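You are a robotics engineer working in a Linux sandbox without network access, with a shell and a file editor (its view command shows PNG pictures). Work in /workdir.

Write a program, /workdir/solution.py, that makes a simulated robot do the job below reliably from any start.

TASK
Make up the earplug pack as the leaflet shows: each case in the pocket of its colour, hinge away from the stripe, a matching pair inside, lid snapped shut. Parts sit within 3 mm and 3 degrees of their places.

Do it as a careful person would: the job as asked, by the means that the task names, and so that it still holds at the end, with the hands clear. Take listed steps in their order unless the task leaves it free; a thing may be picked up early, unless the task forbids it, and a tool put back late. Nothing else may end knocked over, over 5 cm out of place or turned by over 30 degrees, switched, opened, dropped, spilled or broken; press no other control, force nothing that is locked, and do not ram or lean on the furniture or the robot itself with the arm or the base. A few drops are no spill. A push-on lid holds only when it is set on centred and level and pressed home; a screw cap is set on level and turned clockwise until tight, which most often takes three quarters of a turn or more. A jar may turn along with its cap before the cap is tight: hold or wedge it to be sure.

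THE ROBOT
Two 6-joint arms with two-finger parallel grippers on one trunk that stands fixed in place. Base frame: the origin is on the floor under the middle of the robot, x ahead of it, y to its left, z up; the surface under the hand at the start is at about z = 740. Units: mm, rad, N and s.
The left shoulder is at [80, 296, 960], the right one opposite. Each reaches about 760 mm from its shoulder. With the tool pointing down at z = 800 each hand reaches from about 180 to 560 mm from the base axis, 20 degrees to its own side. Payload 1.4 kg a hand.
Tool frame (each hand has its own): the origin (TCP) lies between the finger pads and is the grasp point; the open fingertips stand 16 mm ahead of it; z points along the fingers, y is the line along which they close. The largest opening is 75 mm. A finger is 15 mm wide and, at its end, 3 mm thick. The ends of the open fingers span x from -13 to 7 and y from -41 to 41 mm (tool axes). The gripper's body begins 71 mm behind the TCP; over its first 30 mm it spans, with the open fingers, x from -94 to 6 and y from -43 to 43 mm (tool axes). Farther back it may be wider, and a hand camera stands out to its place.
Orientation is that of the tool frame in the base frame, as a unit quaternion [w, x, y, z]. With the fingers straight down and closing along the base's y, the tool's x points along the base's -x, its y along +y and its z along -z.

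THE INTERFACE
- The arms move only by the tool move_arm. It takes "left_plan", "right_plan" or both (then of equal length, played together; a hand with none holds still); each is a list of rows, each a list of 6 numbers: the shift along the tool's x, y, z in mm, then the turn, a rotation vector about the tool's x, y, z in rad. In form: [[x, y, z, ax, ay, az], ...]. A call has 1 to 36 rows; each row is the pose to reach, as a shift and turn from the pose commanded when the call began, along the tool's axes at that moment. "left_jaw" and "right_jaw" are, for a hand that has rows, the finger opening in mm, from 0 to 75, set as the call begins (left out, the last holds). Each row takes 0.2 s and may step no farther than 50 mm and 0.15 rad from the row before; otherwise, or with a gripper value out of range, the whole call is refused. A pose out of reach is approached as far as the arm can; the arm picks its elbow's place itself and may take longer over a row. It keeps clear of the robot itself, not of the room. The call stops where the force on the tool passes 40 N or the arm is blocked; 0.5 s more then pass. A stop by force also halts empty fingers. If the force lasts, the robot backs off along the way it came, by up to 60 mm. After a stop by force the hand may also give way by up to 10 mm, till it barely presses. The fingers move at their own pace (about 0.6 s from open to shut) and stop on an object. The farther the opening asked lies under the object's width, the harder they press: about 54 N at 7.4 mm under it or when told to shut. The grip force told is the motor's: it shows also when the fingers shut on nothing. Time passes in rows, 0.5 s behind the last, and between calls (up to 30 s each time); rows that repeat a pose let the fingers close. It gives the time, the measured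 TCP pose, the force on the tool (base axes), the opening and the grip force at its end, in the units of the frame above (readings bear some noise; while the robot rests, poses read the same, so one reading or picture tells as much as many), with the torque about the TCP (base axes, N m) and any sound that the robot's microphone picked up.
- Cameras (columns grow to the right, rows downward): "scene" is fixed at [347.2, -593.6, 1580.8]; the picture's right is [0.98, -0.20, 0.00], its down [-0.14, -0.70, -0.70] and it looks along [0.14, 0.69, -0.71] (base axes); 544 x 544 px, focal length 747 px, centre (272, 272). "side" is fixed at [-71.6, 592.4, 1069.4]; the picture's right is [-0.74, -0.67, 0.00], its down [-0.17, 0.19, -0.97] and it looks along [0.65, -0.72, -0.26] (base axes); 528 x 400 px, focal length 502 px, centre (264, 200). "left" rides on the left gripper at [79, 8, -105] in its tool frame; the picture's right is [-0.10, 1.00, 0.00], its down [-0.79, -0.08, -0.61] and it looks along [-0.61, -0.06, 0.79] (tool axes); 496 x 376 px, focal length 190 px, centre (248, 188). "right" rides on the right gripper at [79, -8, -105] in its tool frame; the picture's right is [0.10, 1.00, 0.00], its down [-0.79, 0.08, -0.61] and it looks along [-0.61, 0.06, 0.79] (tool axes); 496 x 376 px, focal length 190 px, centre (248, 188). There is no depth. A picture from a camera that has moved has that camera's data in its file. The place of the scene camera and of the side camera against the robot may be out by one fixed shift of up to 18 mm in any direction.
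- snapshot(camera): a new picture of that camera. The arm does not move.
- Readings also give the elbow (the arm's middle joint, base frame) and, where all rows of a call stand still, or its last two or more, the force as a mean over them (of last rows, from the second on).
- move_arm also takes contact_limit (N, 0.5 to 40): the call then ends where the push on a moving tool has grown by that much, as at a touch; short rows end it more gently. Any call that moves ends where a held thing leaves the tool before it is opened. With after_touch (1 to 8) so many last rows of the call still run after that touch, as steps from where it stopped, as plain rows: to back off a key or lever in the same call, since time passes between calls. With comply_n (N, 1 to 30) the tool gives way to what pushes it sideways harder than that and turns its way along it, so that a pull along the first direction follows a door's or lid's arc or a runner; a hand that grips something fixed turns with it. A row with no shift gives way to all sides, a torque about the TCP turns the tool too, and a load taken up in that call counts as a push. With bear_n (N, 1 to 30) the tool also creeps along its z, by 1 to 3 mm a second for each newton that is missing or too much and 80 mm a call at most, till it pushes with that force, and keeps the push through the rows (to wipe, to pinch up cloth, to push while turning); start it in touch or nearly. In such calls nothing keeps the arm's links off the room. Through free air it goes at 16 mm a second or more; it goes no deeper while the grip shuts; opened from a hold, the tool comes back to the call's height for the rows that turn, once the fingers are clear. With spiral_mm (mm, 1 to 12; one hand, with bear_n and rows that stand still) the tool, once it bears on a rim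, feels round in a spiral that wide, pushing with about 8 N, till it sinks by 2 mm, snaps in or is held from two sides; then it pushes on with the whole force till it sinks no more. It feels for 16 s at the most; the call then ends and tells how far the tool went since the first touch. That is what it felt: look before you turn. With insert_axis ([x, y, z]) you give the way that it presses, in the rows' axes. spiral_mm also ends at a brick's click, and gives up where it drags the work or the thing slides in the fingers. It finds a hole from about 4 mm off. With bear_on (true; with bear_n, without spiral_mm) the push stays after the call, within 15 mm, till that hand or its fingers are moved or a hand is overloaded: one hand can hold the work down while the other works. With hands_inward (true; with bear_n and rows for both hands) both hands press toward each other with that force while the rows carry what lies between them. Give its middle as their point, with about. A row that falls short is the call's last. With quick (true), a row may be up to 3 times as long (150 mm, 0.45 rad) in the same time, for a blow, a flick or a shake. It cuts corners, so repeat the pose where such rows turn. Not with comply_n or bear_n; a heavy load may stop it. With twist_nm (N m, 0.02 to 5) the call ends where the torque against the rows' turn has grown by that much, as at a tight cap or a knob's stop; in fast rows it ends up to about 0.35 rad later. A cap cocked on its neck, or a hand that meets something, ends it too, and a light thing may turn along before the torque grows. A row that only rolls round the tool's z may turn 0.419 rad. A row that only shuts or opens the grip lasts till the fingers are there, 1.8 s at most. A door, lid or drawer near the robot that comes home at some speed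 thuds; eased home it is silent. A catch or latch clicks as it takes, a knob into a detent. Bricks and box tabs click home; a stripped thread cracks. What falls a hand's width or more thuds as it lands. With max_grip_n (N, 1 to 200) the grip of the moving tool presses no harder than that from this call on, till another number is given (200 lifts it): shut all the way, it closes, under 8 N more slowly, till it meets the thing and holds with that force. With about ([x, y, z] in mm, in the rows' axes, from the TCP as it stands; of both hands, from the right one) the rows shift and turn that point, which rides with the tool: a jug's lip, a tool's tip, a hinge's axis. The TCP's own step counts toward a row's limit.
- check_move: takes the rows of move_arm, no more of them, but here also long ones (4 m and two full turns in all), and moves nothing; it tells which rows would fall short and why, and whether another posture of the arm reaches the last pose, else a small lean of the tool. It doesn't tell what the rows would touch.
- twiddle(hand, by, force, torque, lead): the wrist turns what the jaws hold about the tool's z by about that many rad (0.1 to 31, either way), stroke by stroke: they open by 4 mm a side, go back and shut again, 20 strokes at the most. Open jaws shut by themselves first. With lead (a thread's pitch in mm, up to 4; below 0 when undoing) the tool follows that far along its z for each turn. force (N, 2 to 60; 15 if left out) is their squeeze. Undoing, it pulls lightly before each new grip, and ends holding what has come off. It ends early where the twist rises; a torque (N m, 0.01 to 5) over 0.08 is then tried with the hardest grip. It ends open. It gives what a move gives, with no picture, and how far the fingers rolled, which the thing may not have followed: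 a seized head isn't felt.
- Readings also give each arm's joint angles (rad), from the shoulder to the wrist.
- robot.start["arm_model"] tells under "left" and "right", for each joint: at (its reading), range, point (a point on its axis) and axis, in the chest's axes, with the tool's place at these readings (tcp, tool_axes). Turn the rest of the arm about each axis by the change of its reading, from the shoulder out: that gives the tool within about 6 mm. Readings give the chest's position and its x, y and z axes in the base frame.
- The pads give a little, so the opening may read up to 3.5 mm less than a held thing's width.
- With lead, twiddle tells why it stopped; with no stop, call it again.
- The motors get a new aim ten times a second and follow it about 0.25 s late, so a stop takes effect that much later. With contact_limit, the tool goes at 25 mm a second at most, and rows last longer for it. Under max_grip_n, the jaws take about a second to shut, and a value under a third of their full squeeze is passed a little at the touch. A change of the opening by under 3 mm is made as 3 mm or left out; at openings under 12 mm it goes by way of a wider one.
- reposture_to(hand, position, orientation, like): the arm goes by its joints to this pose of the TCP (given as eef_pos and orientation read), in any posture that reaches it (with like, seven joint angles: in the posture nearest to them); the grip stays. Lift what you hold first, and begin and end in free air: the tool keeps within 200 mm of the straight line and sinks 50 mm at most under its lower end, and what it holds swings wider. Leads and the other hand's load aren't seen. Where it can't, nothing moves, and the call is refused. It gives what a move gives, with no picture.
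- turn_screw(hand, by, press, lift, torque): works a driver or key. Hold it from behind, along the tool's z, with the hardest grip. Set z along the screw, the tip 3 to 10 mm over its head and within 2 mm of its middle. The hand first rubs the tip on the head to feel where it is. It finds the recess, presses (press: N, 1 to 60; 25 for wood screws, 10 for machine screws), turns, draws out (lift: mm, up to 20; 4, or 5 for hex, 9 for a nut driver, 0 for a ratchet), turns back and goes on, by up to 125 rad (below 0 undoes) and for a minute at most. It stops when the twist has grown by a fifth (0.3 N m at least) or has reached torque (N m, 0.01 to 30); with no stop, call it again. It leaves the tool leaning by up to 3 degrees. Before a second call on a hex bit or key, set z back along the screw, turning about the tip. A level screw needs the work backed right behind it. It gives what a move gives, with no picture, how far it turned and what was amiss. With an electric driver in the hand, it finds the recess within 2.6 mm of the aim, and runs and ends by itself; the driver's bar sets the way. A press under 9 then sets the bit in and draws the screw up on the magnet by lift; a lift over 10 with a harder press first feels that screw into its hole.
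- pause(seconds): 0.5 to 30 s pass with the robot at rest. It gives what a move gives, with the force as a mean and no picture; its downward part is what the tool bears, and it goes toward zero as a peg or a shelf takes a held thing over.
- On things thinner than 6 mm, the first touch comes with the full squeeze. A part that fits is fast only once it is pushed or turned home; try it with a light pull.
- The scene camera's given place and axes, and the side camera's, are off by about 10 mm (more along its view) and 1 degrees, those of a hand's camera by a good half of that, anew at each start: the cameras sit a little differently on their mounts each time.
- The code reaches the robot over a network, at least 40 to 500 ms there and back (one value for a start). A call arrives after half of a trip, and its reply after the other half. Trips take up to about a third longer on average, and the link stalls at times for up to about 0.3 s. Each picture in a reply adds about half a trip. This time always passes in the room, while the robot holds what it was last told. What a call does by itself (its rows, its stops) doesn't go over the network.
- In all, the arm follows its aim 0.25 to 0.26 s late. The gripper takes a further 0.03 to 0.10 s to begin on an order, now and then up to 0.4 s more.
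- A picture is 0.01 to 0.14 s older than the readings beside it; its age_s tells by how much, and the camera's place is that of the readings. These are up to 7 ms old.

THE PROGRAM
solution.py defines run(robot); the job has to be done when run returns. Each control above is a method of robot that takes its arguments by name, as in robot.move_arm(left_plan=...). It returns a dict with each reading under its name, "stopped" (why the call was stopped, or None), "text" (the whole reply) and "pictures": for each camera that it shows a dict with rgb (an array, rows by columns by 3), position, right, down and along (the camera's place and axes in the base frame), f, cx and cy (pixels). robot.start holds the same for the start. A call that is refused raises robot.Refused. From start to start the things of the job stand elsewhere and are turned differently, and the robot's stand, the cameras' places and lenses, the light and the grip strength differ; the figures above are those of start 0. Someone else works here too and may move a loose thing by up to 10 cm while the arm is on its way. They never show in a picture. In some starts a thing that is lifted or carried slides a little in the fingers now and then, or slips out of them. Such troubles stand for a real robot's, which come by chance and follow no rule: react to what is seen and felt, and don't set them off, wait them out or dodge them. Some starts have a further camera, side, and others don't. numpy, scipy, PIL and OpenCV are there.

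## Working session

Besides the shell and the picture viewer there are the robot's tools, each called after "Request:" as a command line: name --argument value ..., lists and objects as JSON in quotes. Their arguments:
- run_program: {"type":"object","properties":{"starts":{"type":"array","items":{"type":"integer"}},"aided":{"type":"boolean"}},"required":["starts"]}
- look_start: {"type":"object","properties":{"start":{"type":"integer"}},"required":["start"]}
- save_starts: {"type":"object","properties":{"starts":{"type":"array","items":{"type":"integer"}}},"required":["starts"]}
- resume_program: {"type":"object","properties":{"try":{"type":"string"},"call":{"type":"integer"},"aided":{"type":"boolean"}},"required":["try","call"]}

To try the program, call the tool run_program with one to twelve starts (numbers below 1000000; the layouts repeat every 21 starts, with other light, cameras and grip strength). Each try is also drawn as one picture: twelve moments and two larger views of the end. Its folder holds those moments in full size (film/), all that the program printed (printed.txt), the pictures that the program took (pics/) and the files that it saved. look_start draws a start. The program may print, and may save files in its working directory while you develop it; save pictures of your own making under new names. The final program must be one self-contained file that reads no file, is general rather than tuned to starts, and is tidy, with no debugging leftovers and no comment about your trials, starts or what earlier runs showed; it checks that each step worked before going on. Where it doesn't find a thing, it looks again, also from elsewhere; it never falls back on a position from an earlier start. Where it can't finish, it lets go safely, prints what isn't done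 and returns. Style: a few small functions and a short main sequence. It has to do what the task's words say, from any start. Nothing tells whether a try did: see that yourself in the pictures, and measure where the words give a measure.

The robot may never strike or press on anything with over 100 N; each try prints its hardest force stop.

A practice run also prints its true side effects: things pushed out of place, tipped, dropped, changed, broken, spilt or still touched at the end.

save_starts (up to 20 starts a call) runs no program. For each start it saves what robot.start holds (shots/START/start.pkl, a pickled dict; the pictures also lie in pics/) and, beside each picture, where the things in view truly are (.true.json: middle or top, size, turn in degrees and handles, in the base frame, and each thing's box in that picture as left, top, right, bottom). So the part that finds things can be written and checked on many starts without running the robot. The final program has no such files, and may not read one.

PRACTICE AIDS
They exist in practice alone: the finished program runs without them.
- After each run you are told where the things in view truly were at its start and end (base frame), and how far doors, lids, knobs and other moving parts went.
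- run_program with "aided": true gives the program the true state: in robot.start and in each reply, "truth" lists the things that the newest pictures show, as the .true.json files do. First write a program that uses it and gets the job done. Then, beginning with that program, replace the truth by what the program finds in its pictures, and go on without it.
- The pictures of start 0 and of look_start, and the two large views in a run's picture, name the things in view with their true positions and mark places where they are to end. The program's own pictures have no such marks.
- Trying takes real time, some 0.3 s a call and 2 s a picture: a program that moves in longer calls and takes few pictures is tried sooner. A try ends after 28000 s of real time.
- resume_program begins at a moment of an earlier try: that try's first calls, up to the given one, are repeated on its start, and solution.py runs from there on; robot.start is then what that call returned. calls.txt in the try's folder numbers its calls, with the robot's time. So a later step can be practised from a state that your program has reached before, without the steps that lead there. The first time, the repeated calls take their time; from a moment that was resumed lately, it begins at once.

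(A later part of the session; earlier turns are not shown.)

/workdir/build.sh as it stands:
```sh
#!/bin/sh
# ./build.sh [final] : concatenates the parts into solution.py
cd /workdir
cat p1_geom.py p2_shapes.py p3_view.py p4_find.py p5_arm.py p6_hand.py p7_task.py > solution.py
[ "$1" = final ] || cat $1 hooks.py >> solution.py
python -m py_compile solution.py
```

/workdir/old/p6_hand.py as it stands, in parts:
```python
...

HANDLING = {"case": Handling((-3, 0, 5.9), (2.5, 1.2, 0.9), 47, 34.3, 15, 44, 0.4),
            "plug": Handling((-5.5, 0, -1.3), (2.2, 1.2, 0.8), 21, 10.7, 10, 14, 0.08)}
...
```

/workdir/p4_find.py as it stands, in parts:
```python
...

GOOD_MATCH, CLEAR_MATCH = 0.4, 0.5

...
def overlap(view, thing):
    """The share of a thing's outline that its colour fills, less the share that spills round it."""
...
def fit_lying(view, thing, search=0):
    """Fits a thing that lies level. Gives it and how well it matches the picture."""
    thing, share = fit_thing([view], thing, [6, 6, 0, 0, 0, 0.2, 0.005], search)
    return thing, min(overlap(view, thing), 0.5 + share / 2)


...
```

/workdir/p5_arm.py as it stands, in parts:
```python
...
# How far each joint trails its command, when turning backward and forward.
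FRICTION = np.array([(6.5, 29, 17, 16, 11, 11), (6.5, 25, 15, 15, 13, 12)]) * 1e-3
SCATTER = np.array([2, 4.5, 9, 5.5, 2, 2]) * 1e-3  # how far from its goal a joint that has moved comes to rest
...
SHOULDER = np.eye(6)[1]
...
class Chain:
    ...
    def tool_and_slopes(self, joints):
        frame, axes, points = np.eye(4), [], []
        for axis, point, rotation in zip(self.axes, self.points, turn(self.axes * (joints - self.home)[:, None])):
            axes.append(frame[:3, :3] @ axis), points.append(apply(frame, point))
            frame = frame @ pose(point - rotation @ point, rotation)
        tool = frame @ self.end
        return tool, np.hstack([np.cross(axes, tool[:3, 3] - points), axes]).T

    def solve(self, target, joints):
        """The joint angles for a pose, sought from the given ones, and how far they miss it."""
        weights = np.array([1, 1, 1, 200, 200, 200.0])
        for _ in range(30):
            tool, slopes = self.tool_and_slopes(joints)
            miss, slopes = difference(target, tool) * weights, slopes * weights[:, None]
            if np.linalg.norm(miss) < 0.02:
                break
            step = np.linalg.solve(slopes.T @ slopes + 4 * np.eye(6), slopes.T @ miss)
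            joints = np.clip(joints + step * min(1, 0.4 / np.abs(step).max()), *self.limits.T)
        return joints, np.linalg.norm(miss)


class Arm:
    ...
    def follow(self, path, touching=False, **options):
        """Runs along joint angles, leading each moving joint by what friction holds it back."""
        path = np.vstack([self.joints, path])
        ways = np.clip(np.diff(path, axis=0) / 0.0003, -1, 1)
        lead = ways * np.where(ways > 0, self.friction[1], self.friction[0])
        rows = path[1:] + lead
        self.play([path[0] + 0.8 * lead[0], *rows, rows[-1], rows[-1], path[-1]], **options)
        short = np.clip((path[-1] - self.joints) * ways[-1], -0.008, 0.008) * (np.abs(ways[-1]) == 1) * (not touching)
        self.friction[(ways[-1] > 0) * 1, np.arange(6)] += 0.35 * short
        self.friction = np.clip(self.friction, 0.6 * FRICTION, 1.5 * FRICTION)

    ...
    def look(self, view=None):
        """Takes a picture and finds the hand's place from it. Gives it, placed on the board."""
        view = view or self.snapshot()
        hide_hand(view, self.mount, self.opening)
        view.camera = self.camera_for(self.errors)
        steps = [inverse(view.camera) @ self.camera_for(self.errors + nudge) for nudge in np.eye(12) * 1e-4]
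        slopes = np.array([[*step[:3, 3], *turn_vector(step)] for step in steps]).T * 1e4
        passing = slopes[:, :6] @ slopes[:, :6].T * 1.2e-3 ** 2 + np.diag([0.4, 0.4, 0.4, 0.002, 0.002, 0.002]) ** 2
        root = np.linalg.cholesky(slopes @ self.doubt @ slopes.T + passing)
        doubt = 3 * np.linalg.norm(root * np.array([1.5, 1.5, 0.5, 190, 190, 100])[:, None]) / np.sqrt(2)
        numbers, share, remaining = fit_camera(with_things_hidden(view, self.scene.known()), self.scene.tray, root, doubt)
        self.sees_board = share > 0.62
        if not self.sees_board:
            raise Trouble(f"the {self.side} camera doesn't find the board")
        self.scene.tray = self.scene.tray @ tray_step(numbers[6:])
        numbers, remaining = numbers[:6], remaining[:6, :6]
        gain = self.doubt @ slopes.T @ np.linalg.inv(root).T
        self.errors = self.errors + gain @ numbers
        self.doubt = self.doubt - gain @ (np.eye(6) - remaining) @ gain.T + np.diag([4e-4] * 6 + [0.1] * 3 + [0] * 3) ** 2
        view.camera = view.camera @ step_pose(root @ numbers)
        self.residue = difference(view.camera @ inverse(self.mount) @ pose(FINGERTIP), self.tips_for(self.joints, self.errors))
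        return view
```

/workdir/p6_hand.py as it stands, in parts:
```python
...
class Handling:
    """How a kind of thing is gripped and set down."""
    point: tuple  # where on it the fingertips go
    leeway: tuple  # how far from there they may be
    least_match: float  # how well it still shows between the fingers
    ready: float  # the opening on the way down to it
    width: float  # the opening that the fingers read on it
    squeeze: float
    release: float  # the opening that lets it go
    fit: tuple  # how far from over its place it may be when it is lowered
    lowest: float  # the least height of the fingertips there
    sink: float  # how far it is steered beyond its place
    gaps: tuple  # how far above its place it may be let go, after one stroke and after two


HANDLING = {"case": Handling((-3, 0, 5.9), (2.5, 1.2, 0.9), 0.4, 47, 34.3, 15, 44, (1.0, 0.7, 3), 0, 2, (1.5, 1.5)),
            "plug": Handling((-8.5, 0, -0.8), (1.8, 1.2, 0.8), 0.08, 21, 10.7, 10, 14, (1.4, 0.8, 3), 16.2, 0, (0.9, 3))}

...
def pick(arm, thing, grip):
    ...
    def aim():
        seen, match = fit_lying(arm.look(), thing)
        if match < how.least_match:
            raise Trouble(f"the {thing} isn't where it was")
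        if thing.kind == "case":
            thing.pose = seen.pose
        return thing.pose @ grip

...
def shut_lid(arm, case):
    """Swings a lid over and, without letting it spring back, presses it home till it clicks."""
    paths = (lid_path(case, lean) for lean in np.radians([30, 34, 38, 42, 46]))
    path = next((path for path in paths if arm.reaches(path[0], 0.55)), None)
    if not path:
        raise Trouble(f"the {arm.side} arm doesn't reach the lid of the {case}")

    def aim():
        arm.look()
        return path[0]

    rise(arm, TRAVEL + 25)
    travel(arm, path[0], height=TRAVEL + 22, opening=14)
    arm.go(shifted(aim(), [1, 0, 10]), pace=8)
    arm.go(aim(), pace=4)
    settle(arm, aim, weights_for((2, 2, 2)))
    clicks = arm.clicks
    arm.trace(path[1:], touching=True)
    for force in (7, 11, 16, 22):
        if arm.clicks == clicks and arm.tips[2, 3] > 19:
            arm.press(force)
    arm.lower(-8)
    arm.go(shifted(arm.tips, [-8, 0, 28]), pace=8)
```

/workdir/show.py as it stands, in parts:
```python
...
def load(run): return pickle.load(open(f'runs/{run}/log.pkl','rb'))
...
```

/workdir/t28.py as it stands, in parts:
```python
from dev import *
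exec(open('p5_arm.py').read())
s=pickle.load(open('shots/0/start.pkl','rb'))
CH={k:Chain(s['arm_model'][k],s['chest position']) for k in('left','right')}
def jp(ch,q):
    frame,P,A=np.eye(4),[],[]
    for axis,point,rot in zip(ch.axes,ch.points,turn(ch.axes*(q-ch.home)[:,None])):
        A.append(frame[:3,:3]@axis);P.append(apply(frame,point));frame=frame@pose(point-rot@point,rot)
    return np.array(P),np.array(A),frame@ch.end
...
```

View /workdir/v/a.png

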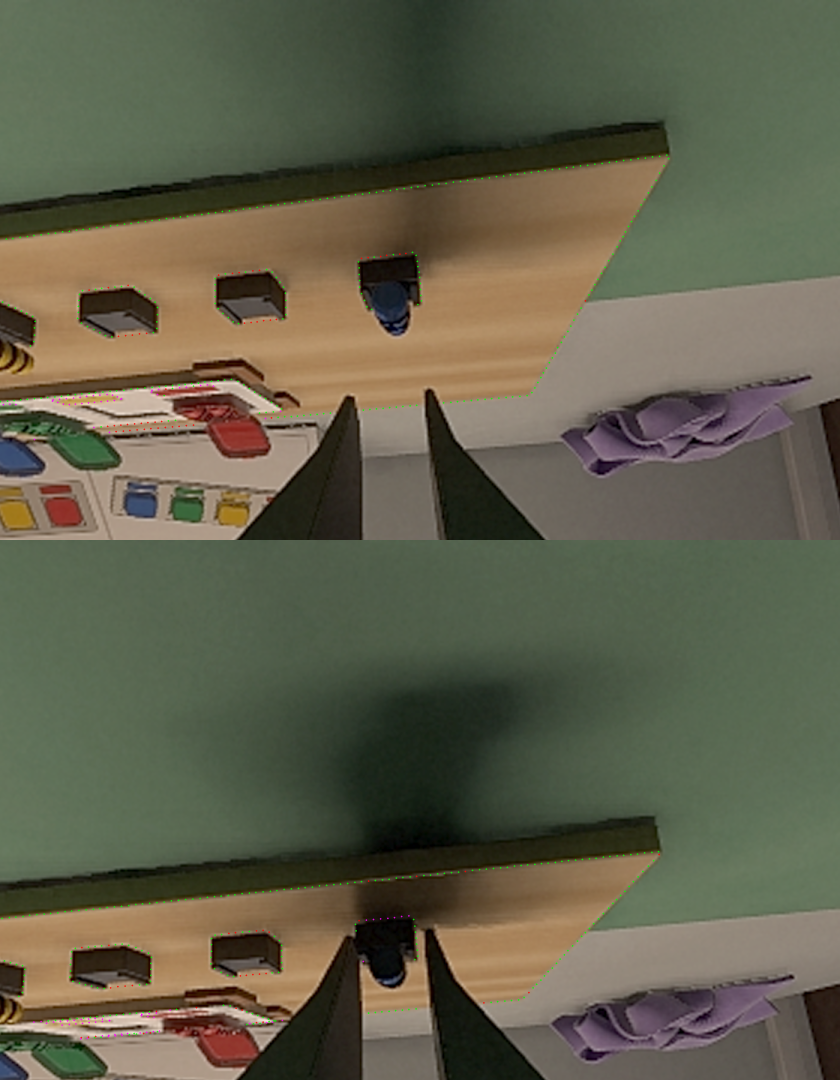

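```bash
cd /workdir
python - <<'E'
import re
def sub(f,a,b):
    s=open(f).read(); assert s.count(a)==1,(f,a,s.count(a)); open(f,'w').write(s.replace(a,b))
sub('p4_find.py','GOOD_MATCH, CLEAR_MATCH = 0.4, 0.5','GOOD_MATCH, CLEAR_MATCH = 0.57, 0.7')
sub('p4_find.py','return thing, min(overlap(view, thing), 0.5 + share / 2)','return thing, (2 * share + overlap(view, thing)) / 3')
sub('p5_arm.py','FRICTION = np.array([(6.5, 29, 17, 16, 11, 11), (6.5, 25, 15, 15, 13, 12)]) * 1e-3','FRICTION = np.array([(6.8, 32.5, 16, 15.5, 12, 11.5), (7.4, 25, 13, 13.5, 14, 12)]) * 1e-3')
sub('p5_arm.py','''    def solve(self, target, joints):''','''    def load(self, joints):
        """The joints' friction against its usual size: the shoulder's grows with the wrist's reach."""
        lifts = self.tool_and_slopes(joints)[1][2]
        return 1 + SHOULDER * (lifts[3] - lifts[1] - 450) / 490

    def solve(self, target, joints):''')
sub('p5_arm.py','lead = ways * np.where(ways > 0, self.friction[1], self.friction[0])','lead = ways * np.where(ways > 0, self.friction[1], self.friction[0]) * [self.chain.load(joints) for joints in path[1:]]')
sub('p5_arm.py','share > 0.62','share > 0.45')
sub('p6_hand.py','''    least_match: float  # how well it still shows between the fingers\n''','')
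sub('p6_hand.py','(2.5, 1.2, 0.9), 0.4, 47','(2.5, 1.2, 0.9), 47')
sub('p6_hand.py','(1.8, 1.2, 0.8), 0.08, 21','(1.8, 1.2, 0.8), 21')
sub('p6_hand.py','if match < how.least_match:','if match < 0.45:')
sub('p6_hand.py','[30, 34, 38, 42, 46]','[30, 34, 38, 42, 46]')
E
./build.sh && cat > t31.py <<'E'
from t28 import *
q=np.array([0,0.6,1.5,0.7,1.57,0]);P,A,T=jp(CH['left'],q);print(CH['left'].load(q),np.cross(P[3]-P[1],[0,0,-1])@A[1])
E
python t31.py
```

```text
[1.   0.88 1.   1.   1.   1.  ] 390.7620436209174
```

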